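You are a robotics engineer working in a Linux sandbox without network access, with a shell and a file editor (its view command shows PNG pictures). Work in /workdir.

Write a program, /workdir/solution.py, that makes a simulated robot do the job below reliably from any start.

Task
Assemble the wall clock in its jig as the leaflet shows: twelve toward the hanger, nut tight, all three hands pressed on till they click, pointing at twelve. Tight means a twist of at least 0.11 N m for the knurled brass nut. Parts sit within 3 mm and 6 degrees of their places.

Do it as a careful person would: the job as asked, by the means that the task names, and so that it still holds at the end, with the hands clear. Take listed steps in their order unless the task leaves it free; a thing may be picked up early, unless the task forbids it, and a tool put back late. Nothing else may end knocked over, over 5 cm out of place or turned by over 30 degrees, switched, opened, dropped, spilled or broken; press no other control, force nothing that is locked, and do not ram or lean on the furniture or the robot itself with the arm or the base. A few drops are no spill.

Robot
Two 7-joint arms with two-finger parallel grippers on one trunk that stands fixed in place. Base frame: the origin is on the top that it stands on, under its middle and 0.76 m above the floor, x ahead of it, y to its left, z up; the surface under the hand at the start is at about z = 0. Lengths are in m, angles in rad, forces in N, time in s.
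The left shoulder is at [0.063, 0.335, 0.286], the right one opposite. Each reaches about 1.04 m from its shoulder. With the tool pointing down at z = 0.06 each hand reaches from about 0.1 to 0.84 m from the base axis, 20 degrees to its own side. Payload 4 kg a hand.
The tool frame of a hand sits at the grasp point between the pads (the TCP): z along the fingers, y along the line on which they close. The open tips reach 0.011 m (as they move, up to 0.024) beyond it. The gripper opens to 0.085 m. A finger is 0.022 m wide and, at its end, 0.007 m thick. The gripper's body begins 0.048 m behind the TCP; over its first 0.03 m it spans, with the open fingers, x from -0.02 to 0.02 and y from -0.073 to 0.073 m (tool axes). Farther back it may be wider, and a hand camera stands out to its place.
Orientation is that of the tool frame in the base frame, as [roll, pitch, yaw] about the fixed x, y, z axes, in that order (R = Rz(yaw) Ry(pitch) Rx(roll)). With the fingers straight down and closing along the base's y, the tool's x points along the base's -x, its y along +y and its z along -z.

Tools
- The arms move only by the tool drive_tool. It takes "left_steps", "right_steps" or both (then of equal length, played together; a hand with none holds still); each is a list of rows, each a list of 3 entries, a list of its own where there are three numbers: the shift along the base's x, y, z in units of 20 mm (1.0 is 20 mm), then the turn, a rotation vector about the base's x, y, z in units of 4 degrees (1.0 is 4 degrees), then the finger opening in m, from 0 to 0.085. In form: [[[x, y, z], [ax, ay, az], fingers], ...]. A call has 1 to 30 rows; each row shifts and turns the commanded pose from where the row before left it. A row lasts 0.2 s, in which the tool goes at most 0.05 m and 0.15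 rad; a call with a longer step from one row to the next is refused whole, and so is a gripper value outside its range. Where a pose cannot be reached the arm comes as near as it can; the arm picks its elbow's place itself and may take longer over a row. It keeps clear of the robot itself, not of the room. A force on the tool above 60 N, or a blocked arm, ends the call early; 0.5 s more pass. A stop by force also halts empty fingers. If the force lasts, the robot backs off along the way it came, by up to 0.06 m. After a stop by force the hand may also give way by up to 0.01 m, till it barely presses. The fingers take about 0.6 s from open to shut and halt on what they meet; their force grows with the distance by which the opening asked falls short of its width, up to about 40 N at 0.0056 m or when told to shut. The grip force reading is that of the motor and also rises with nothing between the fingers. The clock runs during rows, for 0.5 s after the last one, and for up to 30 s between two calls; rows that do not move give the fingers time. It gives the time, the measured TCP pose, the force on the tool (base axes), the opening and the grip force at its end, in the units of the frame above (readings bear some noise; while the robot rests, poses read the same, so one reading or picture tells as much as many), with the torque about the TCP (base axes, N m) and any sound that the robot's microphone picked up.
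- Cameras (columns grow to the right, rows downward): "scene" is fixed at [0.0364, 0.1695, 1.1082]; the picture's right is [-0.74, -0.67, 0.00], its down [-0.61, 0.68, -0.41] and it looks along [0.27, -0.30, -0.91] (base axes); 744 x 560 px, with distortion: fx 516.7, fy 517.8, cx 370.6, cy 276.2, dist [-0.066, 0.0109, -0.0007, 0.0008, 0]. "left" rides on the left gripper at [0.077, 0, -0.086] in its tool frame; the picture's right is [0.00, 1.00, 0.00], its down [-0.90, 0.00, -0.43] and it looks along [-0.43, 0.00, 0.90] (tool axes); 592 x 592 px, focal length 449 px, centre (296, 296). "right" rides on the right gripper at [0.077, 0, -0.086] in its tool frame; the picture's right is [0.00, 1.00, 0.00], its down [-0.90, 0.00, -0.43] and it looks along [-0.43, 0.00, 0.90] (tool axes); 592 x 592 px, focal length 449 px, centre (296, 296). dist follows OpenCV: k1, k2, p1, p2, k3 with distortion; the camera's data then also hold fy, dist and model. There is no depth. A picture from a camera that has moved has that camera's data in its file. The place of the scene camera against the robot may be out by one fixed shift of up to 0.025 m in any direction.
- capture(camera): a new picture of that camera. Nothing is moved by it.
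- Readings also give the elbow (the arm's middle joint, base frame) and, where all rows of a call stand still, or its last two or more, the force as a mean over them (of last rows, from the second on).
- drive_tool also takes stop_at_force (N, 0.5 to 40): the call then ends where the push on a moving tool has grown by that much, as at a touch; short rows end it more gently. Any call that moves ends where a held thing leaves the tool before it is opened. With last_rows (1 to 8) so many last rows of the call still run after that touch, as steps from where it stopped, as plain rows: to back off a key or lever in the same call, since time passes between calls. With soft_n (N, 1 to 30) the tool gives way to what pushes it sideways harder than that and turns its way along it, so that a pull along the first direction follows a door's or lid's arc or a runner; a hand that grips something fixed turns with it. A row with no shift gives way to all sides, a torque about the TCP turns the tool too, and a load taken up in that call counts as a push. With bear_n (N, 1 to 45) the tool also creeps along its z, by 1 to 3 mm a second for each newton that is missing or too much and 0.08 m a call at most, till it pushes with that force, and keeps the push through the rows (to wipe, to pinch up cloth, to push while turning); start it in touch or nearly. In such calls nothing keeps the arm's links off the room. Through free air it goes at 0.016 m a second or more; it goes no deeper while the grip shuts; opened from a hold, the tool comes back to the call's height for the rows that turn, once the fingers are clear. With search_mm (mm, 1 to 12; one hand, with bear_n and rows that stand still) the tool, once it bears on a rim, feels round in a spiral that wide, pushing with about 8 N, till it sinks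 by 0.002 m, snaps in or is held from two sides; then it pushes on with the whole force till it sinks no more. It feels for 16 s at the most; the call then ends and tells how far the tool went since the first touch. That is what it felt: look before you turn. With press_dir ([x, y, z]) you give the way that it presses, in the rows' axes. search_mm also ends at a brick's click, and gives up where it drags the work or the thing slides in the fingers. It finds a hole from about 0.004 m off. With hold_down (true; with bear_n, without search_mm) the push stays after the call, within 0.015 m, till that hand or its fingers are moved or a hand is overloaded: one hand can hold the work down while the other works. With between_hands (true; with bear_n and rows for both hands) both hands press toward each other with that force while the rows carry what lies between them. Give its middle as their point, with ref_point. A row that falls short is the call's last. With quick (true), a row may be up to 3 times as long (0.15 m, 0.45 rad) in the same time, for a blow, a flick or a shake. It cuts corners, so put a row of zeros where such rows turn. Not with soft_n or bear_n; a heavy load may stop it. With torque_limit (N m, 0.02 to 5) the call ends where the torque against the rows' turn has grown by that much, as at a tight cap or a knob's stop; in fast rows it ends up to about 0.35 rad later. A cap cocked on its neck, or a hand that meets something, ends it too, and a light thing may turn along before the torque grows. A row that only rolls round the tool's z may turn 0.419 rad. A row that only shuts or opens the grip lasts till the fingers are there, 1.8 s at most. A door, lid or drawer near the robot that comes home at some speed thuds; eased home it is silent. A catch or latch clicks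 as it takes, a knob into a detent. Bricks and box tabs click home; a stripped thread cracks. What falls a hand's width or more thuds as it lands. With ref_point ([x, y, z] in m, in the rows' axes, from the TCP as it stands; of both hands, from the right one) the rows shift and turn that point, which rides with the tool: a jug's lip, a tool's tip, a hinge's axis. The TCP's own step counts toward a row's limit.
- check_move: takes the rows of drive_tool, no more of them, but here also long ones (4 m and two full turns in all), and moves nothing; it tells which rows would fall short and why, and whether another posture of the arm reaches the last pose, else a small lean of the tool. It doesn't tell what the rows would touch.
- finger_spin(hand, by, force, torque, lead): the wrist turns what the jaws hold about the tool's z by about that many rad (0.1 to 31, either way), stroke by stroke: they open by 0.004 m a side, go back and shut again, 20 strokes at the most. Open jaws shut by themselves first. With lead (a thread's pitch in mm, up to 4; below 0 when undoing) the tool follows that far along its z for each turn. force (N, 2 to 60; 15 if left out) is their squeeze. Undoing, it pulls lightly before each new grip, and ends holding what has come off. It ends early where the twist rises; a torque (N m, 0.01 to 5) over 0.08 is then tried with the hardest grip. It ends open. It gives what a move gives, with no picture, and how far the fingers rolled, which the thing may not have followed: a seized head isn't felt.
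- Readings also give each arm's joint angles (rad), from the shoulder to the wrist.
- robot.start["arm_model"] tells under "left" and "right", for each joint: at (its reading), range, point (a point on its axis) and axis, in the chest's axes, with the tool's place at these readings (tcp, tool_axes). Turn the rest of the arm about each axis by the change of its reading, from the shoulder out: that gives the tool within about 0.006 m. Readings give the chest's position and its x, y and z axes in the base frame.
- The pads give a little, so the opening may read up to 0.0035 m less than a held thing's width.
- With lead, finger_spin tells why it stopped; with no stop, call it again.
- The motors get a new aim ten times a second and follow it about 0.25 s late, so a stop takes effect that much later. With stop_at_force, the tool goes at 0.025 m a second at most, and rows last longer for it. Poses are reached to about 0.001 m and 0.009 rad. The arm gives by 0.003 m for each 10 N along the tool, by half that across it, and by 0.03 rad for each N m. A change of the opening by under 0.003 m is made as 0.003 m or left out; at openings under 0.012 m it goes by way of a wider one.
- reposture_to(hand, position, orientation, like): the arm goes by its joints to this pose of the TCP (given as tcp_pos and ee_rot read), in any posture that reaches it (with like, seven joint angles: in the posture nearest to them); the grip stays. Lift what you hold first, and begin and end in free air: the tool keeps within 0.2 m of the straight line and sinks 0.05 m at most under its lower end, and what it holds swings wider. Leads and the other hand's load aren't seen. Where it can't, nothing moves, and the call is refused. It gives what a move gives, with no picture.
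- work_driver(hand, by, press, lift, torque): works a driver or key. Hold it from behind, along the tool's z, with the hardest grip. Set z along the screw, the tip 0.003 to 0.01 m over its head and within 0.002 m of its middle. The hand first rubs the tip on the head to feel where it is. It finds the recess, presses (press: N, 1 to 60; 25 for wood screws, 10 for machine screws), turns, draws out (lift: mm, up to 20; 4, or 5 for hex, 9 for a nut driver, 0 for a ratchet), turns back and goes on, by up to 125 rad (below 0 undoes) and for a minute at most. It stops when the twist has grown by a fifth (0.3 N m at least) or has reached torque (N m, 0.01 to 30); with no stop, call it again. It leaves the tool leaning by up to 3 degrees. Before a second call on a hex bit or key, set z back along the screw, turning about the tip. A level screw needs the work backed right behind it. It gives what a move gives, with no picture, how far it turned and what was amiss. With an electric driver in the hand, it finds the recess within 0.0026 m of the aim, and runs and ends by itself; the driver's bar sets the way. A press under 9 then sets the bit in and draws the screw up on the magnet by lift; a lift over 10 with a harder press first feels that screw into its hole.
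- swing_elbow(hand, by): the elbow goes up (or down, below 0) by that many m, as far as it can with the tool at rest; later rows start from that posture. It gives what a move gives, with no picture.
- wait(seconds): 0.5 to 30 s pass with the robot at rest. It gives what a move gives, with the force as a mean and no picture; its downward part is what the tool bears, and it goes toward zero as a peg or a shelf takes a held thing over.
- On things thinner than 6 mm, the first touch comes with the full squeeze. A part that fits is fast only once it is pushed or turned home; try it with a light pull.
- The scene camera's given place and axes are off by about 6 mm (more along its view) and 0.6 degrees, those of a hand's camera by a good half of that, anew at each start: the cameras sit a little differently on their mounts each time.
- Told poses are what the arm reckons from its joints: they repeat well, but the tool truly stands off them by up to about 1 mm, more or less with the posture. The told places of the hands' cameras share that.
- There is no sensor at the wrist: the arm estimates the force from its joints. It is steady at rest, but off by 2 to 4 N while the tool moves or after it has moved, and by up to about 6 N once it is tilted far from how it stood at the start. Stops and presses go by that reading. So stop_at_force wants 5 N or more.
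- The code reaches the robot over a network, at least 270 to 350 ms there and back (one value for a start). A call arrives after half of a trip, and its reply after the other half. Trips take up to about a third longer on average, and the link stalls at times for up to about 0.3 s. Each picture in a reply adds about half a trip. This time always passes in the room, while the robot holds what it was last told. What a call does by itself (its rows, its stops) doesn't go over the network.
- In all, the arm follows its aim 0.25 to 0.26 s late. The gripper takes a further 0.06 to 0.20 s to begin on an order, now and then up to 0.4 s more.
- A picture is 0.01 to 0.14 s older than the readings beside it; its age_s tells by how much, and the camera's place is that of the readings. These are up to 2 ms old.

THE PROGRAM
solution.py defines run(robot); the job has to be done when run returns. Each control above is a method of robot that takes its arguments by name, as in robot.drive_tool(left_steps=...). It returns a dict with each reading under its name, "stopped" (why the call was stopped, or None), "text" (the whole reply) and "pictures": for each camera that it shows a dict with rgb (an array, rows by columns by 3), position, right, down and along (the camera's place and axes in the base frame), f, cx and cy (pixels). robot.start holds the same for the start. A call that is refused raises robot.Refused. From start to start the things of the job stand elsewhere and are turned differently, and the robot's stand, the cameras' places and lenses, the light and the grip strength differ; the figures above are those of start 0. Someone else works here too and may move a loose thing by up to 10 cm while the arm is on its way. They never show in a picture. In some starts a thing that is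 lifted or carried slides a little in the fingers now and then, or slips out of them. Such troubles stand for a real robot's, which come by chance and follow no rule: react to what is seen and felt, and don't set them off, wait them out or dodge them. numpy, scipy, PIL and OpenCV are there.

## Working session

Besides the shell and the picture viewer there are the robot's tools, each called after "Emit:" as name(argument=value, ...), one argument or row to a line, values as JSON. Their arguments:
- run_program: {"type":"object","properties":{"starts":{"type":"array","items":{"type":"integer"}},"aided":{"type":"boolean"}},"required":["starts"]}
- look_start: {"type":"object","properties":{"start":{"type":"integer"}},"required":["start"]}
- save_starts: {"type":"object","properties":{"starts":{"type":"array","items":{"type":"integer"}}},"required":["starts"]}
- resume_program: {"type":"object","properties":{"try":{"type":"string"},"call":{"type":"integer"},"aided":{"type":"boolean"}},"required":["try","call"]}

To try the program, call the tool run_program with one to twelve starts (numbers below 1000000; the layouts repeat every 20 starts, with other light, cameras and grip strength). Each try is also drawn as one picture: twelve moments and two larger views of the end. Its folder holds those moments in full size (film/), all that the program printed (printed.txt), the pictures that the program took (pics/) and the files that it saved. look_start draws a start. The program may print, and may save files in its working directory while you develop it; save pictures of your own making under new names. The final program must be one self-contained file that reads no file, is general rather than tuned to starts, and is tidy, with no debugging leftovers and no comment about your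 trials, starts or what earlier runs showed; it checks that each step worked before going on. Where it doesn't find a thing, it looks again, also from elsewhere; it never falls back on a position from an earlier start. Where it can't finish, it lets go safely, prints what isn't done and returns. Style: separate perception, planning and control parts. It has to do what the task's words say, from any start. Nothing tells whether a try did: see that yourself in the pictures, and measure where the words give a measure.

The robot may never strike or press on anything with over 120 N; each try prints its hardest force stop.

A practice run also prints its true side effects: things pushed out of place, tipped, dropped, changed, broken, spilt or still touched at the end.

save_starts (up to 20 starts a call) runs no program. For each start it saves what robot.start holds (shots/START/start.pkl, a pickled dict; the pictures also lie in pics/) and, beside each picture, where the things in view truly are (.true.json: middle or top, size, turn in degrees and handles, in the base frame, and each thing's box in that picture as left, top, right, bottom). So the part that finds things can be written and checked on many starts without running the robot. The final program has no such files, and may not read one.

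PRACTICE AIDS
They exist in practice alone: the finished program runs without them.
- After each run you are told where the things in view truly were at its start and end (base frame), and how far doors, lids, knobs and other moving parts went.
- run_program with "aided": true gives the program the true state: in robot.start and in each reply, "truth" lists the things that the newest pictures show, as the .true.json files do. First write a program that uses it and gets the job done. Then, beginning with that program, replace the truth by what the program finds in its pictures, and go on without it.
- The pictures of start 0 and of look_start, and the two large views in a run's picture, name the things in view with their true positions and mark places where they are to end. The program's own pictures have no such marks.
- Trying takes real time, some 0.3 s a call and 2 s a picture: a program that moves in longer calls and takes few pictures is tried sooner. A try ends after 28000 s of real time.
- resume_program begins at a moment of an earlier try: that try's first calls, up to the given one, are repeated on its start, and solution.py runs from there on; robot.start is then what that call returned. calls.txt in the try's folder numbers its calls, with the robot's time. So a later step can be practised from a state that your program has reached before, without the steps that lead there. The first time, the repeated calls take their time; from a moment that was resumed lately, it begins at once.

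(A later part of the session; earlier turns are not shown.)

```bash
cd /workdir; cat src/a_head.py src/b_things.py
```

```text
"""Assemble the wall clock in its jig with the left arm.

Lengths are in mm and angles in rad; a pose is a 4 x 4 matrix in the base frame.
The file has five parts: the things, perception, planning, control and the job.
"""
import itertools
from contextlib import suppress
from dataclasses import dataclass, replace

import cv2
import numpy as np
from scipy.optimize import least_squares
from scipy.spatial.transform import Rotation

DEGREE = np.pi / 180
UP = np.array([0.0, 0.0, 1.0])


class Trouble(Exception):
    """The job cannot go on."""


def shift(x=0.0, y=0.0, z=0.0):
    pose = np.eye(4)
    pose[:3, 3] = x, y, z
    return pose


def turn(x=0.0, y=0.0, z=0.0):
    pose = np.eye(4)
    pose[:3, :3] = Rotation.from_rotvec([x, y, z]).as_matrix()
    return pose


def inverse(pose):
    return np.linalg.inv(pose)


def apply(pose, points):
    return np.asarray(points, float) @ pose[:3, :3].T + pose[:3, 3]


def unit(vectors):
    return vectors / (np.linalg.norm(vectors, axis=-1, keepdims=True) + 1e-12)


def nudged(pose, step):
    """The pose shifted by step[:3] and turned about its own origin by step[3:], in base axes."""
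    moved = turn(*step[3:]) @ pose
    moved[:3, 3] = pose[:3, 3] + step[:3]
    return moved


def step_between(start, end):
    """The step that nudges one pose into the other."""
    spin = Rotation.from_matrix(end[:3, :3] @ start[:3, :3].T).as_rotvec()
    return np.r_[end[:3, 3] - start[:3, 3], spin]


def heading(pose):
    return np.arctan2(pose[1, 0], pose[0, 0])


def tilt(pose):
    return np.arccos(np.clip(pose[2, 2], -1, 1))


def wrapped(angle):
    return (angle + np.pi) % (2 * np.pi) - np.pi


def level(pose):
    """The pose set upright, with its place and heading kept."""
    return shift(*pose[:3, 3]) @ turn(z=heading(pose))


# ======================================================================================
# The things: shapes of the parts, the board and the gripper
# ======================================================================================

def circle(radius, start=0.0, end=2 * np.pi):
    angles = np.linspace(start, end, 49)
    return radius * np.c_[np.cos(angles), np.sin(angles)]


def rectangle(half_x, half_y):
    return np.array([(1, -1), (1, 1), (-1, 1), (-1, -1), (1, -1)]) * (half_x, half_y)


def mirrored(half):
    """An anticlockwise outline, from the (x, half width) pairs of one side."""
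    half = np.array(half, float)
    return np.r_[half * (1, -1), half[::-1]]


def inside(outline, spacing):
    """A grid of the points within an outline."""
    low, high = outline.min(0), outline.max(0)
    grid = itertools.product(*[np.arange(a, b + 1e-6, spacing) for a, b in zip(low, high)])
    contour = outline.astype(np.float32)
    return np.array([p for p in grid if cv2.pointPolygonTest(contour, p, False) >= 0])


def at_height(points, z):
    return np.c_[points, np.full(len(points), float(z))]


class Shape:
    """A rigid thing as the edges that show in a picture, and points that show its colour."""

    def __init__(self, colour=None, spacing=1.0):
        self.colour = colour
        self.spacing = spacing
        self.edges = np.zeros((0, 13))      # point, run, normals of its two faces, convex or not
        self.rings = np.zeros((0, 4))       # radius, height, radial and axial part of the normal
        self.core = np.zeros((0, 3))        # points within the thing
        self.skin = np.zeros((0, 3))        # points that cover it densely
        self.underside = None               # a mark that shows only when it lies upside down

    def edge(self, outline, z, facing=1, wall=0, convex=True):
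        """Add an edge round a flat face; its wall looks outward (1), inward (-1) or isn't there."""
        along = np.r_[0, np.cumsum(np.linalg.norm(np.diff(outline, axis=0), axis=1))]
        marks = np.linspace(0, along[-1], int(np.ceil(along[-1] / self.spacing)) + 1)
        line = at_height(np.c_[np.interp(marks, along, outline[:, 0]),
                               np.interp(marks, along, outline[:, 1])], z)
        runs = np.diff(line, axis=0)
        faces = np.tile(facing * UP, (len(runs), 1))
        walls = wall * unit(np.cross(runs, UP)) if wall else faces
        rows = np.c_[line[:-1] + runs / 2, runs, faces, walls, np.full(len(runs), convex)]
        self.edges = np.r_[self.edges, rows]
        return self

    def plate(self, outline, low, high):
        self.edge(outline, high, 1, 1).edge(outline, low, -1, 1)
        cover = inside(outline, 0.7)
        self.skin = np.r_[self.skin, at_height(cover, low), at_height(cover, high)]
        return self

    def round(self, profile):
        """Add a smooth surface round the z axis, from (radius, height) pairs going up."""
        profile = np.array(profile, float)
        runs = np.diff(profile, axis=0)
        self.rings = np.r_[self.rings, np.c_[profile[:-1] + runs / 2, runs[:, 1], -runs[:, 0]]]
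        return self

    def tube(self, radius, low, high):
        return self.round([(radius, z) for z in np.linspace(low, high, int(high - low) + 1)])

    def hole(self, radius, low, high):
        wall = -1 if high - low < radius else 0
        return self.edge(circle(radius), high, 1, wall).edge(circle(radius), low, -1, wall)

    def coloured(self, points):
        self.core = np.r_[self.core, points]
        return self

    def contour(self, eye):
        """The edges seen from a point in the shape's frame: points, runs, how clearly they show."""
        sight = eye - self.edges[:, :3]
        seen = sum(((self.edges[:, k:k + 3] * sight).sum(1) > 0).astype(int) for k in (6, 9))
        crease = (self.edges[:, 6:9] != self.edges[:, 9:12]).any(1)
        clearness = np.where(seen == 2, np.where(crease, 0.3, 1.0), seen * self.edges[:, 12])
        parts = [np.c_[self.edges[:, :6], clearness][clearness > 0]]
        radius, z, outward, upward = self.rings.T
        cosine = (radius * outward - (eye[2] - z) * upward) / (np.hypot(*eye[:2]) * outward + 1e-9)
        for side in (-1, 1):
            angle = np.arctan2(eye[1], eye[0]) + side * np.arccos(np.clip(cosine, -1, 1))
            c, s = np.cos(angle), np.sin(angle)
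            points = np.c_[radius * c, radius * s, z]
            rays = unit(eye - points)
            across = unit(np.cross(np.c_[outward * c, outward * s, upward], rays))
            length = np.abs((np.c_[-upward * c, -upward * s, outward] * across).sum(1))
            runs = across * np.maximum(length, 0.1)[:, None]
            parts.append(np.c_[points, runs, np.ones(len(z))][np.abs(cosine) < 1])
        rows = np.concatenate(parts)
        return rows[:, :3], rows[:, 3:6], rows[:, 6]


def ring_shape(colour, radius, low, high):
    shape = Shape(colour).plate(circle(radius), low, high).tube(radius, low, high)
    shape.skin[shape.skin[:, 2] == low, 2] = 0
    return shape.hole(4.3, low, high).coloured(at_height(circle(radius / 2 + 2.15), (low + high) / 2))


def hand_shape(colour, blade, bore, domed=False):
    """A hand along x: a blade on a hub whose bore is countersunk below, and open or domed over above."""
    shape = Shape(colour).plate(mirrored(blade), 4.5, 5.8)
    shape.edge(circle(7), 0, -1, 1).edge(circle(bore + 1.3), 0, -1).edge(circle(bore), 1.3, -1)
    shape.underside = Shape(colour, 0.5).edge(circle(bore + 1.3), 0, -1)
    shape.coloured(at_height(circle(4.8)[::3], 3)).coloured([(x, 0, 5) for x in np.arange(8, blade[-1][0] - 6, 1.5)])
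    cover = inside(circle(7), 0.7)
    shape.skin = np.r_[shape.skin, at_height(cover, 0), at_height(cover, 6)]
    if domed:
        dome = [(7 * np.cos(a), 4.5 + 3.8 * np.sin(a)) for a in np.linspace(0, 1.4, 30)]
        return shape.tube(7, 0, 4.5).round(dome)
    gap = np.arcsin(blade[0][1] / 7)
    return shape.edge(circle(7, gap, 2 * np.pi - gap), 6, 1, 1).tube(7, 0, 6).edge(circle(bore), 6)


def dial_shape():
    """The dial's rim and hole; its twelve lies along x. The print is learnt from pictures."""
    shape = Shape("ivory").edge(circle(4.3), 5)
    shape.spacing = 2.5
    shape.edge(circle(75), 12.2, 1, 1).edge(circle(75), 0, -1, 1)
    shape.edge(circle(69.9), 12.2, 1, -1).edge(circle(69.9), 5, 1, -1, convex=False)
    cover = inside(circle(75), 0.7)
    shape.skin = np.r_[np.c_[cover, np.where(np.hypot(*cover.T) > 69.5, 14, 5)], at_height(cover[::7], 0)]
    return shape.coloured(at_height(np.r_[circle(30), circle(48), circle(66)], 5))


def twelve_mark_shape():
    """The black triangle under the dial's twelve."""
    outline = np.array([(34.9, -6.3), (46.8, 0), (34.9, 6.3), (34.9, -6.3)])
    return Shape("grey").edge(outline, 5).coloured(at_height(circle(2) + (39, 0), 5))


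def shaft_shape(above=0.0):
    """The stepped shaft as far as it stands free; heights count from the top of the board."""
    shape = Shape(spacing=0.6)
    for radius, low, high in [(4, 17, 33), (2.55, 36, 41), (1.7, 42, 47), (0.95, 48, 51)]:
        if high > above + 1:
            shape.tube(radius, max(low, above), high).edge(circle(radius), max(low, above), 1, 1, convex=False)
    return shape


def movement_shape(body):
    """The movement's shaft on the z axis and its hanger along x, with or without its body."""
    shape = shaft_shape()
    shape.colour, shape.spacing = "grey", 1.5
    if body:
        shape.edge(rectangle(28, 28), 14)
    end = circle(9, -np.pi / 2, np.pi / 2) + (45.7, 0)
    shape.edge(np.r_[[(25.5, -9)], end, [(25.5, 9), (25.5, -9)]], 17)
    shape.edge(circle(3.25) + (45.8, 0), 17)
    return shape.coloured(at_height(np.r_[circle(15), circle(22)], 17))


@dataclass(eq=False)
class Part:
    """A loose part. Its origin is the middle of its hole, on its underside."""
    name: str
    kind: str
    shape: Shape
    width: float            # across, where it is gripped
    height: float           # of the wall that is gripped
    bite: float             # the fingertips' best height over its underside
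    peg: tuple              # where it waits, in the board's frame
    foot: float             # radius of that peg's foot
    seat: float             # height of its underside over the board once it is on the shaft
    slack: float            # it is on the shaft when it gets within this of its seat

    def middle(self, pose):
        return apply(pose, self.shape.core).mean(0)

    def turned_over(self, pose):
        return pose @ shift(z=self.height) @ turn(x=np.pi)


HOUR_BLADE = [(6, 3.5), (23.5, 3.1), (28.8, 7.5), (42, 0)]
MINUTE_BLADE = [(6.5, 2.8), (36, 2.2), (43.8, 5.2), (63, 0)]
SECOND_BLADE = [(6.7, 2.1), (64, 1.1)]
BLADE_HEIGHT = 5.15         # of a blade's middle over the underside of its hub

GASKET = Part("gasket", "ring", ring_shape("grey", 16, 0, 3), 32, 3, -2, (52, -135, 12), 9.5, 17, 6)
DIAL = Part("dial", "dial", dial_shape(), 6, 14, 6, (0, 200, 10), 31, 20, 6)
WASHER = Part("washer", "ring", ring_shape("grey", 11.1, 0.5, 1.5), 22, 2, -2.5, (52, -200, 12), 7, 25, 6)
NUT = Part("nut", "ring", ring_shape("yellow", 10, 0, 8), 20, 8, 2, (52, -262, 10), 7, 27, 8)
HOUR = Part("hour hand", "hand", hand_shape("grey", HOUR_BLADE, 2.8), 14, 6, 1.4, (-62, -135, 14), 5, 36, 5)
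MINUTE = Part("minute hand", "hand", hand_shape("yellow", MINUTE_BLADE, 1.8), 14, 6, 1.4, (-62, -199, 14), 5, 42, 5)
SECOND = Part("second hand", "hand", hand_shape("red", SECOND_BLADE, 1.1, True), 14, 6, 1.4, (-62, -262, 14), 5, 48, 2.7)
PARTS = [GASKET, DIAL, WASHER, NUT, HOUR, MINUTE, SECOND]

BOARD_TOP = 40.0
BOARD_HALF = (90, 300)
SHAFT_TOP = 52.0

FULL_OPENING = 85.0
SHOULDER = np.array([63.0, 335.0, 286.0])
OTHER_SHOULDER = SHOULDER * (1, -1, 1)
WRIST = np.array([0.0, 0.0, -310.0])    # in the tool's frame
FOLDED_REACH = 255.0                    # the elbow doesn't bring the wrist nearer to the shoulder
DOWN = np.diag([-1.0, 1.0, -1.0, 1.0])
CAMERA_MOUNT = shift(77, 0, -86.4) @ turn(y=-25.48 * DEGREE) @ turn(z=np.pi / 2)
HAND_HULL = np.array([*itertools.product((-20, 20), (-73, 73), [-60]), *itertools.product([105], (-45, 45), (-70, -110)),
                      *at_height(circle(50)[::4], -150), *at_height(circle(55)[::4], -340)])


def finger_reach(opening):
    """How far the fingertips stand beyond the tool's origin; they swing forward as they close."""
    return np.sqrt(57.5 ** 2 - (opening / 2 - 5.5) ** 2) - 33.6


def gripper_points(opening, sweep=0.0):
    """Points on the gripper's underside, with the room that each finger sweeps as it closes."""
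    pad = itertools.product(np.linspace(-11, 11, 12), np.linspace(-sweep, 7, 6), [0])
    sides = itertools.product((-11, 11), (0, 7), range(3, 40, 4))
    rib = [(x, min(7 + 2.6 * rise, 12.5 + 0.5 * rise), rise + 1.5)
           for x in (-8, -4, 0, 4, 8) for rise in (1, *range(2, 41, 3))]
    links = itertools.product(range(-20, 21, 10), range(0, 41, 8), [42])
    x, out, rise = np.array([*pad, *sides, *rib, *links]).T
    finger = np.c_[x, out + opening / 2, finger_reach(opening) - rise]
    camera = list(itertools.product((55, 100), (-45, 0, 45), [-70]))
    return np.r_[finger, finger * (1, -1, 1), camera]
```

```bash
cd /workdir; cat src/c_perception.py
```

```text
# ======================================================================================
# Perception: finding shapes in the hand camera's pictures
# ======================================================================================

OPPONENT_COLOURS = np.array([[0.33, 0.8, 0.3], [0.33, -0.8, 0.3], [0.33, 0, -0.6]], np.float32)
# Colours as (log red/green, log green/blue) against the dial's face: middle and spread.
COLOURS = {"grey": ((-0.05, -0.1), (0.12, 0.16)), "ivory": ((0, 0), (0.12, 0.25)),
           "yellow": ((0.25, 0.95), (0.16, 0.35)), "red": ((1.0, 0), (0.35, 0.25))}


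def edge_field(rgb, blur):
    """Per pixel a complex number: twice the direction across the edge, of size 1 on its crest."""
    channels = cv2.GaussianBlur(rgb @ OPPONENT_COLOURS, (0, 0), blur)
    slope = cv2.Sobel(channels, -1, 1, 0) + 1j * cv2.Sobel(channels, -1, 0, 1)
    power = (np.abs(slope) ** 2).sum(2).astype(np.float32)
    grain = 6 * np.median(power[power > 0]) + 30
    return ((slope ** 2).sum(2) / (cv2.dilate(power, np.ones((5, 5))) + grain)).astype(np.complex64)


def hue(rgb):
    return -np.diff(np.log(rgb + 6.0), axis=-1)


def sample(image, pixels):
    """The image's values at an array of (column, row) places."""
    if np.iscomplexobj(image):
        pair = sample(image[..., None].view(np.float32), pixels)
        return pair[..., 0] + 1j * pair[..., 1]
    grid = pixels.astype(np.float32).reshape(len(pixels), -1, 2)
    values = cv2.remap(image, grid, None, cv2.INTER_LINEAR, borderMode=cv2.BORDER_REPLICATE)
    return values.reshape(pixels.shape[:-1] + image.shape[2:])


class Camera:
    """What is learnt about the hand camera: its seat on the tool and its colour cast."""

    def __init__(self):
        self.mount = CAMERA_MOUNT
        self.cast = np.array([0.02, 0.06])

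    def likeness(self, rgb, colour):
        middle, spread = COLOURS[colour]
        return np.exp(-0.5 * (((hue(rgb) - self.cast - middle) / spread) ** 2).sum(-1))


class View:
    """A picture, with the tool's pose and the fingers' opening when it was taken."""

    def __init__(self, picture, tool, opening, camera):
        self.rgb = picture["rgb"].astype(np.float32)
        self.focal = picture["f"]
        self.centre = np.array([picture["cx"], picture["cy"]]) - 0.5
        self.tool, self.opening, self.camera = tool, opening, camera
        self.edges = edge_field(self.rgb, 0.9)

    @property
    def pose(self):
        return self.tool @ self.camera.mount

    def project(self, points):
        local = apply(inverse(self.pose), points)
        return self.centre + self.focal * local[..., :2] / np.maximum(local[..., 2:], 1.0)

    def rays(self, pixels):
        return at_height((pixels - self.centre) / self.focal, 1) @ self.pose[:3, :3].T

    def shows(self, points):
        """Which points lie in the picture and are not behind a finger."""
        pixels = self.project(points)
        shown = ((pixels > 3) & (pixels < np.array(self.rgb.shape[1::-1]) - 4)).all(-1)
        eye = self.camera.mount[:3, 3]
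        sight = apply(inverse(self.tool), points) - eye
        for x, lowest, thick in [(19, 38, 1), (11, -1, 0), (7, 1, 1), (0, -1, 1), (-11, -1, 0)]:
            share = (x - eye[0]) / np.minimum(sight[..., 0], -1e-6)
            out = np.abs(eye[1] + share * sight[..., 1]) - self.opening / 2
            depth = eye[2] + share * sight[..., 2]
            rise = finger_reach(self.opening) - depth
            back = np.where(rise > 38, 60, 15 if thick else 8)
            shown &= ~((share < 1) & (rise > lowest) & ((out > -1) & (out < back) | (depth < -47.5)))
        return shown

    def flatten(self, plane, half, cell):
        """The picture laid onto a square of a plane, and which of it is shown."""
        steps = np.arange(-half, half + cell / 2, cell)
        points = apply(plane, np.stack([*np.meshgrid(steps, steps), np.zeros((len(steps),) * 2)], -1))
        shrink = cell * self.focal / np.linalg.norm(plane[:3, 3] - self.pose[:3, 3])
        smooth = cv2.GaussianBlur(self.rgb, (0, 0), 0.4 * shrink) if shrink > 1.3 else self.rgb
        return sample(smooth, self.project(points)), self.shows(points)

    def trace(self, shape, pose):
        """A shape's visible edges: their points, pixels, normals in the picture and weights."""
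        points, runs, clearness = shape.contour(apply(inverse(pose), self.pose[:3, 3]))
        ends = self.project(apply(pose, points + runs))
        points = apply(pose, points)
        pixels = self.project(points)
        weights = clearness * np.linalg.norm(ends - pixels, axis=1)
        shown = self.shows(points)
        normals = unit(ends - pixels)[:, ::-1] * (1, -1)
        seen_share = weights[shown].sum() / weights.sum()
        return points[shown], pixels[shown], normals[shown], weights[shown], seen_share

    def edge_strength(self, pixels, normals, offsets):
        """How well the picture's edges agree with the given ones, at offsets along their normals."""
        field = sample(self.edges, pixels[:, None] + offsets[:, None] * normals[:, None])
        agreement = field * (normals[:, :1] - 1j * normals[:, 1:]) ** 2
        return np.maximum(agreement.real - 0.7 * np.abs(agreement.imag), 0)


@dataclass
class Sighting:
    pose: np.ndarray
    score: float


def edge_equations(shape, pose, view, window):
    """Normal equations for the step that brings a shape's edges onto the nearest ones seen."""
    points, pixels, normals, weights, _ = view.trace(shape, pose)
    if len(points) < 8:
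        return np.zeros((6, 6)), np.zeros(6)
    offsets = np.arange(-np.ceil(2 * window) - 1, np.ceil(2 * window) + 2)
    strength = view.edge_strength(pixels, normals, offsets)
    before, at, after = strength[:, :-2], strength[:, 1:-1], strength[:, 2:]
    crests = offsets[1:-1] + 0.5 * (after - before) / np.maximum(2 * at - before - after, 1e-3)
    pull = ((at >= before) & (at > after)) * at * np.exp(-0.5 * (crests / window) ** 2)
    best = np.arange(len(points)), pull.argmax(1)
    local = apply(inverse(view.pose), points)
    slopes = np.c_[normals, -(normals * local[:, :2]).sum(1) / local[:, 2]] * view.focal / local[:, 2:]
    slopes = slopes @ view.pose[:3, :3].T
    jacobian = np.c_[slopes, np.cross(points - pose[:3, 3], slopes)]
    weighted = jacobian.T * (pull[best] * weights / (6 * window ** 2))
    return weighted @ jacobian, weighted @ crests[best]


def match(shape, pose, views, slop=0.6):
    """From 0 to 1, how well the pictures bear out a shape at a pose, in its edges' worst direction."""
    found = expected = 0.0
    colours, shares = [], []
    for view in views:
        points, pixels, normals, weights, share = view.trace(shape, pose)
        if share < 0.2:
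            continue
        shares.append(share)
        support = view.edge_strength(pixels, normals, np.linspace(-slop, slop, 5)).max(1)
        facing = weights[:, None] * (normals @ circle(1, 0, np.pi)[::4].T) ** 2
        found += weights.sum() * (support @ facing / (facing.sum(0) + 0.01 * weights.sum())).min()
        expected += weights.sum()
        core = apply(pose, shape.core)
        core = core[view.shows(core)]
        if len(core):
            colours.append(view.camera.likeness(sample(view.rgb, view.project(core)), shape.colour).mean())
    if not shares:
        return 0.0
    colour = min(1.0, 0.3 + 1.6 * np.mean(colours)) if colours else 1.0
    return found / expected * colour * min(1.0, max(shares) / 0.5)


def fit(shape, guess, views, play, reach=3.0):
    """Fit a shape to the pictures, from a guess that is within about reach.

    play: the guess's standard errors in (x, y, z, tilt, heading), as mm and degrees.
    """
    stiffness = np.diag(1 / np.r_[play[:3], np.array(play)[[3, 3, 4]] * DEGREE] ** 2)
    pose = guess
    scales = [v.focal / np.linalg.norm(guess[:3, 3] - v.pose[:3, 3]) for v in views]
    for share in [1, 1, 0.7, 0.5, 0.35, 0.25, 0.15, 0.1, 0, 0]:
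        matrix, vector = stiffness, stiffness @ step_between(pose, guess)
        for view, scale in zip(views, scales):
            more = edge_equations(shape, pose, view, max(1.0, 0.7 * reach * share * scale))
            matrix, vector = matrix + more[0], vector + more[1]
        pose = nudged(pose, np.linalg.solve(matrix, vector))
    return Sighting(pose, match(shape, pose, views))


def scan(shape, view, centre, radius, attitudes, cell=0.8, count=4):
    """Slide a shape in each attitude over a picture, round a point; gives the likeliest poses."""
    extent = np.linalg.norm(shape.edges[:, :3], axis=1).max() + 6
    margin = int(np.ceil(extent / cell))
    half = (int(radius / cell) + margin) * cell
    rgb, shown = view.flatten(shift(*centre), half, cell)
    edges = cv2.GaussianBlur(edge_field(rgb, 0.8)[..., None].view(np.float32), (0, 0), 1.0)
    field = np.dstack([edges, view.camera.likeness(rgb, shape.colour)]).astype(np.float32) * shown[..., None]
    eye = view.pose[:3, 3] - centre

    def cells(points):
        return (eye[:2] + (points - eye)[:, :2] * eye[2] / (eye[2] - points[:, 2:])) / cell

    hits = []
    for attitude in attitudes:
        points, runs, clearness = shape.contour(apply(inverse(attitude), eye))
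        places = cells(apply(attitude, points))
        runs = (cells(apply(attitude, points + runs)) - places) @ (1j, 1)
        strokes = clearness * runs ** 2 / (np.abs(runs) + 1e-9)
        strokes = np.conj(strokes) / np.abs(strokes).sum()
        core = cells(apply(attitude, shape.core))
        spots = np.rint(np.r_[places, core]).astype(int)
        corner = spots.min(0)
        template = np.zeros((*(spots.max(0) - corner + 1)[::-1], 3), np.float32)
        values = np.r_[np.c_[strokes.real, strokes.imag, np.zeros(len(strokes))],
                       np.tile([0, 0, 0.3 / len(core)], (len(core), 1))]
        np.add.at(template, tuple((spots - corner).T[::-1]), values)
        first = np.maximum(corner + margin, 0)
        last = first + 2 * int(radius / cell) + template.shape[1::-1]
        scores = cv2.matchTemplate(field[first[1]:last[1], first[0]:last[0]], template, cv2.TM_CCORR)
        for _ in range(2):
            _, score, _, spot = cv2.minMaxLoc(scores)
            place = (first + spot - corner) * cell - half
            hits.append((score, shift(*(centre + np.r_[place, 0])) @ attitude))
            cv2.circle(scores, spot, int(6 / cell), -1, -1)
    hits.sort(key=lambda hit: -hit[0])
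    return [pose for _, pose in hits[:count]]


def headings(count):
    return [turn(z=2 * np.pi * k / count) for k in range(count)]


def attitudes(part, thorough):
    """The ways in which a part may lie, in groups that are searched for one by one."""
    def leaning(angles, ways):
        return [way @ turn(y=angle * DEGREE) for angle in angles for way in ways]

    if part.kind == "dial":
        return [[np.eye(4)], leaning((12, 24, 36), headings(12))]
    if part.kind == "ring":
        return [[np.eye(4)], leaning((25, 50), headings(8)), leaning([90], headings(24)[:12])]
    rolls = (0, 90, -90, 180, 45, -45) if thorough else (0, 90, -90)
    pitches = (3, -28, 28) if thorough else (3,)
    return [[lean @ turn(x=roll * DEGREE) for lean in leaning(pitches, headings(48))] for roll in rolls]


def best_of(sightings):
    return max(sightings, key=lambda sighting: sighting.score, default=Sighting(np.eye(4), 0.0))


def turned_to_match(shape, pose, views):
    """The pose turned about its own axis to where the shape matches best."""
    return max((pose @ way for way in headings(180)), key=lambda p: match(shape, p, views, 1.5))


def right_way_up(part, pose, views):
    """Fit a hand both ways up, as its outline is much the same; the countersink tells which is true."""
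    fits = [best_of([fit(part.shape, guess @ turn(y=pitch * DEGREE), views, (3, 3, 3, 8, 5), 2) for pitch in (-6, 0, 6)])
            for guess in (pose, part.turned_over(pose))]
    overturned, upright = sorted(fits, key=lambda sighting: sighting.pose[2, 2])
    return overturned if match(part.shape.underside, overturned.pose, views) > 0.18 else upright


def recognise(part, views, centre, radius, thorough):
    """Search round a point for a part lying in any way; more views than one give its depth."""
    cell = 1.5 if part.kind == "dial" else 0.8
    sightings = []
    for view, group in itertools.product(views, attitudes(part, thorough)):
        for pose in scan(part.shape, view, centre, radius, group, cell, 2):
            if len(views) > 1:
                ray = pose[:3, 3] - view.pose[:3, 3]
                deeper = [shift(*(ray * z / ray[2])) @ pose for z in np.arange(-15, 15.1, 1.25) * cell / 0.8]
                pose = max(deeper, key=lambda p: match(part.shape, p, views, 3.0))
            sightings.append(fit(part.shape, pose, views, (5, 5, 5, 15, 10), 3 * cell))
    best = best_of(sightings)
    if part.kind == "ring" and best.pose[2, 2] < 0:
        best.pose = part.turned_over(best.pose)
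    if part.kind == "hand" and thorough and abs(best.pose[2, 2]) > 0.6:
        best = right_way_up(part, best.pose, views)
    return best_of([best, fit(part.shape, best.pose, views, (5, 5, 5, 15, 10), 1.5)])


def locate_movement(view, centre):
    shape = movement_shape(body=True)
    guesses = scan(shape, view, centre, 150, headings(48), 1.0, 6)
    return best_of([fit(shape, guess, [view], (5, 5, 3, 0.1, 10)) for guess in guesses])


def follow_marks(views, face, levels):
    """Where the same marks of the dial's face lie in each picture, and which of them were found."""
    half, cell = 80, 0.4
    flats = []
    for view in views:
        rgb, shown = view.flatten(face, half, cell)
        grey = rgb.mean(2)
        even = cv2.GaussianBlur(grey, (0, 0), 1.0) / (cv2.GaussianBlur(grey, (0, 0), 14) + 10)
        flats.append((np.clip(150 * even, 0, 255).astype(np.uint8), cv2.erode(np.uint8(shown), np.ones((21, 21)))))
    radius = np.hypot(*(np.indices(flats[0][0].shape) * cell - half))
    mask = np.uint8((radius > 12) & (radius < 60)) * flats[0][1]
    marks = cv2.goodFeaturesToTrack(flats[0][0], 80, 0.05, 12, mask=mask, blockSize=9)
    if marks is None:
        return None, np.zeros((len(views), 0), bool)
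    pixels, found = [], []
    for view, (flat, shown) in zip(views, flats):
        places, status, error = cv2.calcOpticalFlowPyrLK(flats[0][0], flat, marks, None, maxLevel=levels)
        pixels.append(view.project(apply(face, at_height(places[:, 0] * cell - half, 0))))
        found.append((status[:, 0] > 0) & (error[:, 0] < 12) & (sample(shown, places[:, 0]) > 0))
    return pixels, np.array(found)


def calibrate(camera, views, face):
    """Correct the camera's seat till all views agree on a level face, whose height is found too.

    Returns that face and the disagreement that is left, in mm.
    """
    def seat(x):
        return nudged(CAMERA_MOUNT, np.r_[x[:2], 0, x[3:] / 200])

    def disagreement(x):
        camera.mount = seat(x)
        rays = np.array([view.rays(p) for view, p in zip(views, pixels)])
        eyes = np.array([view.pose[:3, 3] for view in views])[:, None]
        places = (eyes + rays * (x[2] - eyes[..., 2:]) / rays[..., 2:])[..., :2]
        middle = (places * found[..., None]).sum(0) / np.maximum(found.sum(0), 1)[:, None]
        return (places - middle)[found].ravel()

    x = np.array([0, 0, face[2, 3], 0, 0, 0], float)
    for levels in (4, 2, 1):
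        camera.mount = seat(x)
        pixels, found = follow_marks(views, face, levels)
        if found.sum(1).min() < 8:
            return face, np.inf
        x = least_squares(disagreement, x, loss="soft_l1", f_scale=0.2).x
        face = shift(*face[:2, 3], x[2])
    return face, np.median(np.abs(disagreement(x)))


def printed_dial(view, pose):
    """The dial's shape together with the edges of its print, as a view shows them."""
    half, cell = 68, 0.4
    rgb, shown = view.flatten(pose @ shift(z=5), half, cell)
    field = edge_field(rgb, 1.2)
    crests = cv2.Canny(np.uint8(cv2.GaussianBlur(rgb, (0, 0), 1.2)), 40, 90, L2gradient=True) > 0
    rows, columns = np.nonzero(crests & shown & (np.abs(field) > 0.7))
    places, across = np.c_[columns, rows] * cell - half, np.angle(field[rows, columns]) / 2
    keep = (np.hypot(*places.T) > 14) & (np.hypot(*places.T) < 66)
    shape = dial_shape()
    for place, angle in list(zip(places[keep], across[keep]))[::max(1, keep.sum() // 700)]:
        run = 0.7 * np.array([-np.sin(angle), np.cos(angle)])
        shape.edge(np.array([place - run, place + run]), 5)
    return shape


def colour_cast(view, dial):
    """The hue that the dial's ivory face takes in this camera."""
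    return np.median(hue(sample(view.rgb, view.project(apply(dial, DIAL.shape.core)))), axis=0)
```

```bash
cd /workdir; cat src/d_planning.py
```

```text
# ======================================================================================
# Planning: where to look from, how to grip, which way to go
# ======================================================================================

HEADING_RANGE = (-25 * DEGREE, 215 * DEGREE)    # what the wrist reaches with the elbow at ease
DIAL_LEAD = 2 * DEGREE                          # the nut drags the dial back by about this as it tightens
CORNER_PITCH = 20 * DEGREE                      # level pads ride over a thin ring that lies flat; their corners don't


def tool_pose(place, bearing, lean=(0.0, 0.0)):
    """The tool pointing down, turned by a bearing, then leant about the base's x and y."""
    return shift(*place) @ turn(*lean) @ turn(z=bearing) @ DOWN


def lean_of(axis):
    """The turn about x and y that brings the vertical onto an axis."""
    return unit(np.cross(UP, axis))[:2] * np.arccos(np.clip(axis[2], -1, 1))


def bearing_and_lean(tool):
    lean = lean_of(-tool[:3, 2])
    middle = np.mean(HEADING_RANGE)
    return middle + wrapped(heading(turn(*-lean) @ tool @ DOWN) - middle), lean


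def within_reach(tool):
    wrist = apply(tool, WRIST)
    return (HEADING_RANGE[0] <= bearing_and_lean(tool)[0] <= HEADING_RANGE[1]
            and np.linalg.norm(wrist - SHOULDER) > FOLDED_REACH
            and np.linalg.norm((wrist - OTHER_SHOULDER)[:2]) > 135)


class Scene:
    """Where things are believed to be. A part that is held or lost has no pose."""

    def __init__(self, movement):
        self.board = movement
        self.movement = movement
        self.poses = {}
        self.last_seen = {}

    def lose(self, part, place):
        self.poses.pop(part, None)
        self.last_seen[part] = np.array(place)

    def seat(self, part):
        """Where a part is to be put; the hands point midway between the hanger and the dial's twelve."""
        angle = self.skew(DIAL) / 2 if part.kind == "hand" else DIAL_LEAD
        return self.movement @ shift(z=part.seat) @ turn(z=angle)

    def move_all(self, change):
        self.board, self.movement = change @ self.board, change @ self.movement
        self.poses = {part: change @ pose for part, pose in self.poses.items()}

    def intrusion(self, tool):
        """The shift that keeps the hand and the wrist off the furniture beyond the board and off the trunk."""
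        hull = apply(tool, HAND_HULL)
        x, y, _ = apply(inverse(self.board), hull).T
        beyond = (x - np.where(y < -270, 140, 175)).max()
        return shift(x=-beyond if beyond > 0 else max(0.0, 80 - hull[:, 0].min()))

    def has_room_for(self, tool):
        return within_reach(tool) and self.intrusion(tool)[0, 3] == 0

    def on_shaft(self, pose):
        x, y, z = apply(inverse(self.movement), pose[:3, 3])
        return np.hypot(x, y) < 2.5 and z < SHAFT_TOP and tilt(pose) < 25 * DEGREE

    def mounted(self, part):
        return part in self.poses and self.on_shaft(self.poses[part])

    def rise(self, part):
        """How far a part is above its seat."""
        return (self.poses[part] - self.movement)[2, 3] - part.seat

    def skew(self, part):
        """How far a part is turned from the hanger."""
        return wrapped(heading(self.poses[part]) - heading(self.movement))

    def twist(self, part):
        """How far a part is turned from its seat."""
        return 0.0 if part.kind == "ring" else wrapped(heading(self.poses[part]) - heading(self.seat(part)))

    def stack_height(self):
        """How far up the shaft is covered, over the board."""
        return max([GASKET.seat] + [part.seat + self.rise(part) + (5 if part is DIAL else part.height)
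                                    for part in PARTS if self.mounted(part)])

    def relief(self, without=None):
        return Relief(self, without)


class Relief:
    """A map of how high things stand on and round the board."""
    HALF = np.array([260, 460])

    def __init__(self, scene, without):
        self.to_board = inverse(scene.board)
        self.widened = {}
        self.heights = np.full(2 * self.HALF + 1, -BOARD_TOP, np.float32)
        x, y = np.indices(self.heights.shape) - self.HALF[:, None, None]
        blocks = [((0, 0), BOARD_HALF, 0), ((0, 0), (37, 37), 14), ((0, 0), (28, 28), 17), ((40, 0), (15, 9), 17)]
        posts = [((0, 0), 4, 36), ((0, 0), 2.6, 42), ((0, 0), 1.8, SHAFT_TOP)]
        for part in PARTS:
            posts += [(part.peg[:2], part.foot, part.peg[2]), (part.peg[:2], 2.5 if part.kind == "hand" else 4, 19)]
            if part.kind == "hand":
                blocks.append(((part.peg[0] + 25, part.peg[1]), (3, 8), 18.5))
        areas = [((abs(x - a) <= dx) & (abs(y - b) <= dy), top) for (a, b), (dx, dy), top in blocks]
        areas += [(np.hypot(x - a, y - b) <= radius, top) for (a, b), radius, top in posts]
        for area, top in areas:
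            self.heights[area] = np.maximum(self.heights[area], top)
        for part, pose in scene.poses.items():
            if part is not without:
                cells, tops = self.cells(apply(pose, part.shape.skin))
                np.maximum.at(self.heights, cells, tops)

    def cells(self, points):
        local = apply(self.to_board, points)
        return tuple(np.clip(np.rint(local[:, :2]).astype(int) + self.HALF, 0, 2 * self.HALF).T), local[:, 2]

    def overlap(self, points, margin):
        """How far the points have to rise to clear all that lies within a margin beside them."""
        if margin not in self.widened:
            disc = cv2.getStructuringElement(cv2.MORPH_ELLIPSE, (2 * margin + 1,) * 2)
            self.widened[margin] = cv2.dilate(self.heights, disc)
        cells, heights = self.cells(points)
        return float((self.widened[margin][cells] - heights).max())

    def floor(self, place):
        return place[2] + self.overlap(np.array([place]), 0)

    def sinkage(self, part, pose):
        """How deep a part at a pose would lie in what is under it; below zero it would float."""
        skin = part.shape.skin
        return self.overlap(apply(pose, skin[np.hypot(*skin[:, :2].T) > 6]), 0)


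def viewpoint(camera, target, height, bearing, slant):
    """The upright tool pose whose camera sees a target from a height, so far off the vertical."""
    tool = tool_pose((0, 0, 0), bearing)
    eye = target + apply(turn(z=bearing), (-height * np.tan(slant), 0, height))
    return shift(*(eye - apply(tool, camera.mount[:3, 3]))) @ tool


def plan_route(start, goal, points, relief, margin, via=(), low=False):
    """Tool poses, a short step apart, that take the given points over everything on the way.

    A low route stays just over what is under it, so that nothing carried can fall far.
    """
    states = [np.r_[tool[:3, 3], np.hstack(bearing_and_lean(tool))] for tool in (start, goal)]
    corners = np.array([states[0][:2], *via, states[1][:2]])
    along = np.r_[0, np.cumsum(np.linalg.norm(np.diff(corners, axis=0), axis=1) + 1e-6)]
    spacing = 1.7 * margin
    change = states[1] - states[0]
    count = int(np.ceil(max(along[-1] / spacing, np.linalg.norm(change[3:]) / 0.12, 1)))
    path = []
    for share in np.linspace(0, 1, count + 1):
        state = states[0] + share * change
        place = [np.interp(share * along[-1], along, corners[:, k]) for k in (0, 1)]
        path.append(tool_pose((*place, state[2]), state[3], state[4:]))
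    straight = np.array([pose[2, 3] for pose in path])
    heights = straight + [relief.overlap(apply(pose, points), margin) + min(margin, 11) for pose in path]
    heights = np.maximum(heights, np.r_[straight[0], straight[1:-1] * (not low), straight[-1]])
    apart = np.abs(np.subtract.outer(range(count + 1), range(count + 1)))
    heights = (heights - spacing * np.maximum(apart - 1, 0)).max(1)
    return [shift(z=z - pose[2, 3]) @ pose for pose, z in zip(path, heights)] + [goal]


def lane(scene, part, place):
    """Corners that lead a part from the pegs to the jig along the free strip between the pegs."""
    y = apply(inverse(scene.board), place)[1]
    if part is DIAL or y > -125:
        return []
    x = -22 if part.kind == "hand" else 20
    return list(apply(scene.board, [(x, y + 8, 0), (x, -112, 0)])[:, :2])


def turning_path(scene, tool, angle):
    """Tool poses that turn what the tool holds about the shaft."""
    angles = np.linspace(0, angle, int(abs(angle) / (2 * DEGREE)) + 2)[1:]
    return [scene.movement @ turn(z=a) @ inverse(scene.movement) @ tool for a in angles]


def nut_grip(scene):
    """The tool round the nut, with the fingertips just clear of the washer."""
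    return tool_pose(apply(scene.seat(NUT), (0, 0, NUT.bite + 0.5 + finger_reach(NUT.width))), 100 * DEGREE)


def mounting_pose(scene, part, held):
    """The tool pose that puts a held part on its seat, or None if that grip doesn't allow it."""
    seat = scene.seat(part)
    tool = seat @ inverse(held)
    bearing, lean = bearing_and_lean(tool)
    askew = np.linalg.norm(lean) > (15 if part.kind == "hand" else 28) * DEGREE
    if askew or part.kind == "hand" and abs(held[0, 3]) > 11:
        return None
    tools = [tool]
    if part.kind == "ring":
        tools = [seat @ turn(z=way * DEGREE - bearing) @ inverse(held) for way in range(0, 181, 30)]
    return next((tool for tool in tools if scene.has_room_for(tool)), None)


@dataclass
class Grasp:
    tool: np.ndarray
    width: float            # of what lies between the pads
    spare: float            # how far the tool may stay higher and still grip
    cost: float
    site: np.ndarray        # the point of the part that comes between the pads
    by_faces: bool = False
    graze: float = 0.0      # how far the fingertips are to reach into what the part lies on
    opening: float = FULL_OPENING


def rim_grasps(part, pose):
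    """Grips across the dial's rim."""
    for angle, flip in itertools.product(np.arange(0, 360, 15) * DEGREE, (0, np.pi)):
        rim = pose @ turn(z=angle) @ shift(0, -72.5, part.bite)
        tool = rim @ turn(z=flip) @ DOWN @ shift(z=-finger_reach(part.width))
        cost = 2 * abs(wrapped(angle + flip)) + flip + 0.1 * (rim[2, 3] < pose[2, 3])
        yield Grasp(tool, part.width, 3.0, cost, apply(turn(z=angle), (0, -72.5, 9)))


def pinch_grasps(part, pose):
    """Grips on a ring or a hand: across its wall or its blade or, where it stands on edge, by its faces."""
    axis, blade = pose[:3, 2] * np.sign(pose[2, 2]), pose[:3, 0]
    leans = [np.zeros(2)]
    if 8 * DEGREE < np.arccos(min(axis[2], 1)) < 50 * DEGREE:
        leans.append(unit(lean_of(axis)) * min(np.linalg.norm(lean_of(axis)), 30 * DEGREE))
    first = heading(pose) if part.kind == "hand" else 0.0
    sites = [(0, part.width)] + [(17, 5), (27, 5)] * (part.kind == "hand")
    for lean, k, (x, width) in itertools.product(leans, range(36), sites):
        frame = tool_pose((0, 0, 0), first + k * 10 * DEGREE, lean)
        across = abs(frame[:3, 1] @ axis)
        by_faces = across > np.cos(35 * DEGREE)
        crossed = part.kind == "hand" and abs(frame[:3, 1] @ blade) > np.sin(12 * DEGREE)
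        if crossed or not (by_faces or across < np.sin(18 * DEGREE)):
            continue
        site = np.array([x, 0, 5 if x else part.height / 2])
        holds = [(offset, 0.0) for offset in (0, 3.5, -3.5, 7, -7)]
        if by_faces:
            width, depth, spare = (2 if x else part.height), 1.0, 0.25 * width
        elif x:
            depth, spare = 3.0, 2.0
        else:
            depth, spare = part.height / 2 - part.bite, part.height - part.bite - 3
            holds += [(-8.5, -CORNER_PITCH), (8.5, CORNER_PITCH)]
        for offset, pitch in holds:
            tool = (shift(*apply(pose, site)) @ frame @ shift(z=depth) @ turn(y=pitch)
                    @ shift(offset, 0, -finger_reach(width)))
            cost = (0.5 * abs(bearing_and_lean(frame)[0]) + 0.25 * abs(offset) + 10 * across * (not by_faces)
                    + 4 * np.linalg.norm(lean) + 0.2 * x)
            if pitch and part.height < 4:
                yield Grasp(tool, width, spare + 2.8, cost, site, graze=0.6)
            else:
                yield Grasp(tool, width, spare, cost + 10 * abs(pitch), site, by_faces)


def gripped(grasp, pose):
    """The part's pose in the tool's frame once the pads have squared and centred it."""
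    held = inverse(grasp.tool) @ pose
    site, axis = apply(held, grasp.site), held[:3, 2]
    squared = np.sign(axis[1]) * np.eye(3)[1] if grasp.by_faces else unit(axis * (1, 0, 1))
    held = turn(*unit(np.cross(axis, squared)) * np.arccos(min(axis @ squared, 1))) @ held
    return shift(*(site * (1, 0, 1) - apply(held, grasp.site))) @ held


def plan_grasp(scene, part, pose, failed=()):
    """The best grip that clears everything round a part and differs from those that failed."""
    relief = scene.relief(without=part)
    options = [g for g in (rim_grasps if part is DIAL else pinch_grasps)(part, pose) if scene.has_room_for(g.tool)]
    for grasp in options:
        held = gripped(grasp, pose)
        if mounting_pose(scene, part, held) is None:
            grasp.cost += 4 if plan_handover(part, held) else 8
        grasp.cost += sum(3 for other in failed if np.linalg.norm(step_between(other, grasp.tool) * [1, 1, 1, 15, 15, 15]) < 3)
    best = None
    for grasp in sorted(options, key=lambda g: g.cost):
        if best and best.cost <= grasp.cost:
            break
        for gap, margin, cost in [(7, 3, 0), (4, 2, 1), (2.5, 1, 3), (2, 0, 7)]:
            opening = max(grasp.width + 2 * gap, 13.0)
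            sweep = (opening - grasp.width) / 2 - margin
            points = apply(grasp.tool @ shift(z=finger_reach(grasp.width) - finger_reach(opening)),
                           gripper_points(opening, sweep))
            rise = max(0.0, relief.overlap(points, margin) + 0.2 - grasp.graze)
            cost += grasp.cost + 0.5 * rise
            if rise <= grasp.spare and (best is None or cost < best.cost):
                best = replace(grasp, tool=shift(z=rise) @ grasp.tool, spare=grasp.spare - rise,
                               cost=cost, opening=opening)
    return best


def drag_ways(relief, part, pose):
    """The shifts that slide a part over what it lies on, those that leave most room round it first."""
    body, ways = apply(pose, part.shape.skin[::3]), []
    body[:, 2] += np.clip(relief.overlap(body, 0), 0, 3)
    hub = apply(pose, (0, 0, part.height / 2))
    for direction in at_height(circle(1)[:-1:3], 0):
        allowed = max(relief.overlap(body, 0), 0)
        for length in range(3, 52, 3):
            climb, end = relief.overlap(body + length * direction, 0), hub + length * direction
            if climb > allowed + 1 or relief.floor(end) < min(relief.floor(hub), hub[2]) - 25:
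                break
            allowed = min(allowed, max(climb, 0))
            if length % 12 == 0 and climb <= 1:
                low = np.array([(*end[:2], relief.floor(end) + 2)])
                room = sum(relief.overlap(low, margin) < 0 for margin in range(8, 33, 4))
                ways.append((0.03 * length - room, length * direction))
    return [way for _, way in sorted(ways, key=lambda entry: entry[0])]


def plan_drag(scene, part, pose):
    """Where the shut fingers are to press on a part, and the shift that drags it into the open; or None."""
    relief, whole = scene.relief(without=part), scene.relief()
    fingers, presses = gripper_points(0), []
    sites = apply(pose, part.shape.core[::max(1, len(part.shape.core) // 12)])
    for site, bearing, offset in itertools.product(sites, np.arange(0, 180, 30) * DEGREE, (0, -8, 8)):
        tool = tool_pose(site, bearing) @ shift(offset, 0, -finger_reach(0))
        tool = shift(z=whole.overlap(apply(tool, fingers), 0)) @ tool
        clearance = -relief.overlap(apply(tool, fingers), 2)
        if clearance > 0.9 and scene.has_room_for(tool):
            presses.append((0.05 * np.linalg.norm((tool - pose)[:2, 3]) - min(clearance, 4), tool))
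    presses.sort(key=lambda entry: entry[0])
    for way in drag_ways(relief, part, pose):
        for _, tool in presses:
            if all(relief.overlap(apply(tool, fingers) + share * way, 2) < -0.5 for share in np.linspace(0.1, 1, 10)):
                return tool, way
    return None


def plan_set_down(scene, part, held, tool, opening):
    """The tool pose that lays a held part on a free spot, so that it settles flat and straight."""
    def awkwardness(frame):
        lying = frame @ held
        askew = 0 if part.kind == "ring" else abs(wrapped(heading(lying) - heading(scene.board)))
        slope = {"ring": min(tilt(lying), np.pi - tilt(lying)), "dial": tilt(lying),
                 "hand": abs(np.arcsin(np.clip(lying[2, 0], -1, 1)))}[part.kind]
        bearing, lean = bearing_and_lean(frame)
        roomy = scene.has_room_for(shift(*apply(scene.board, (0, -100, 30))) @ frame)
        return 4 * max(slope - 35 * DEGREE, 0) + askew + 0.2 * abs(bearing) + np.linalg.norm(lean) + 100 * (not roomy)

    leans = np.r_[[(0, 0)], circle(15 * DEGREE)[:-1:4], circle(30 * DEGREE)[:-1:4]]
    bearings = np.arange(-20, 211, 10) * DEGREE
    frame = min((tool_pose((0, 0, 0), b, lean) for b in bearings for lean in leans), key=awkwardness)
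    load = apply(frame @ held, part.shape.skin[::5])
    points = np.r_[apply(frame, gripper_points(opening)), load]
    relief = scene.relief()

    def resting(spot):
        place = apply(scene.board, (*spot, 0)) - load.mean(0) * (1, 1, 0)
        return shift(*place) @ shift(z=relief.overlap(points + place, 2)) @ frame

    def unfitness(pose):
        crowding = sum(relief.overlap(points + pose[:3, 3], margin) > 1 for margin in (8, 14, 20))
        fall = abs(pose[2, 3] + load[:, 2].min() - BOARD_TOP)
        return 10 * fall + 100 * crowding + 0.2 * np.linalg.norm(pose[:2, 3] - tool[:2, 3])

    poses = map(resting, itertools.product(range(-50, 51, 5), range(-260, 261, 10)))
    return min(filter(scene.has_room_for, poses), key=unfitness, default=None)


@dataclass
class Handover:
    """How a clock hand is turned over: the helper takes its blade, rolls it, and gives it back."""
    offer: np.ndarray       # the working tool as it offers the hand
    helping: np.ndarray     # the helping tool on the blade, at the middle of its wrist's range
    rolls: tuple            # of that tool about its z, before and after
    upright: np.ndarray     # the hand's pose after that
    retake: np.ndarray      # the working tool as it takes the hub again


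def plan_handover(part, held):
    """For a clock hand that is held rolled over, by its hub, with the blade away from the camera; else None."""
    angle = np.arctan2(-held[2, 1], -held[2, 2])
    if part.kind != "hand" or held[0, 0] > -np.cos(15 * DEGREE) or abs(held[0, 3]) > 11 or abs(angle) < 40 * DEGREE:
        return None
    blade = shift(318, 25, 135) @ turn(z=-100 * DEGREE) @ turn(y=-45 * DEGREE)
    helping = blade @ shift(19 + max(held[0, 3], 0) + finger_reach(0)) @ turn(y=-np.pi / 2) @ turn(z=np.pi)
    if angle > 150 * DEGREE:    # rolling so far the other way swings the helper's elbow toward the wall
        angle -= 2 * np.pi
    last = np.copysign(np.pi / 2, angle)
    offered, upright = (blade @ turn(x=roll) @ shift(z=-BLADE_HEIGHT) for roll in (angle, 0))
    retake = upright @ shift(z=finger_reach(part.width) - 4) @ DOWN
    return Handover(offered @ inverse(held), helping, (last - angle, last), upright, retake)
```

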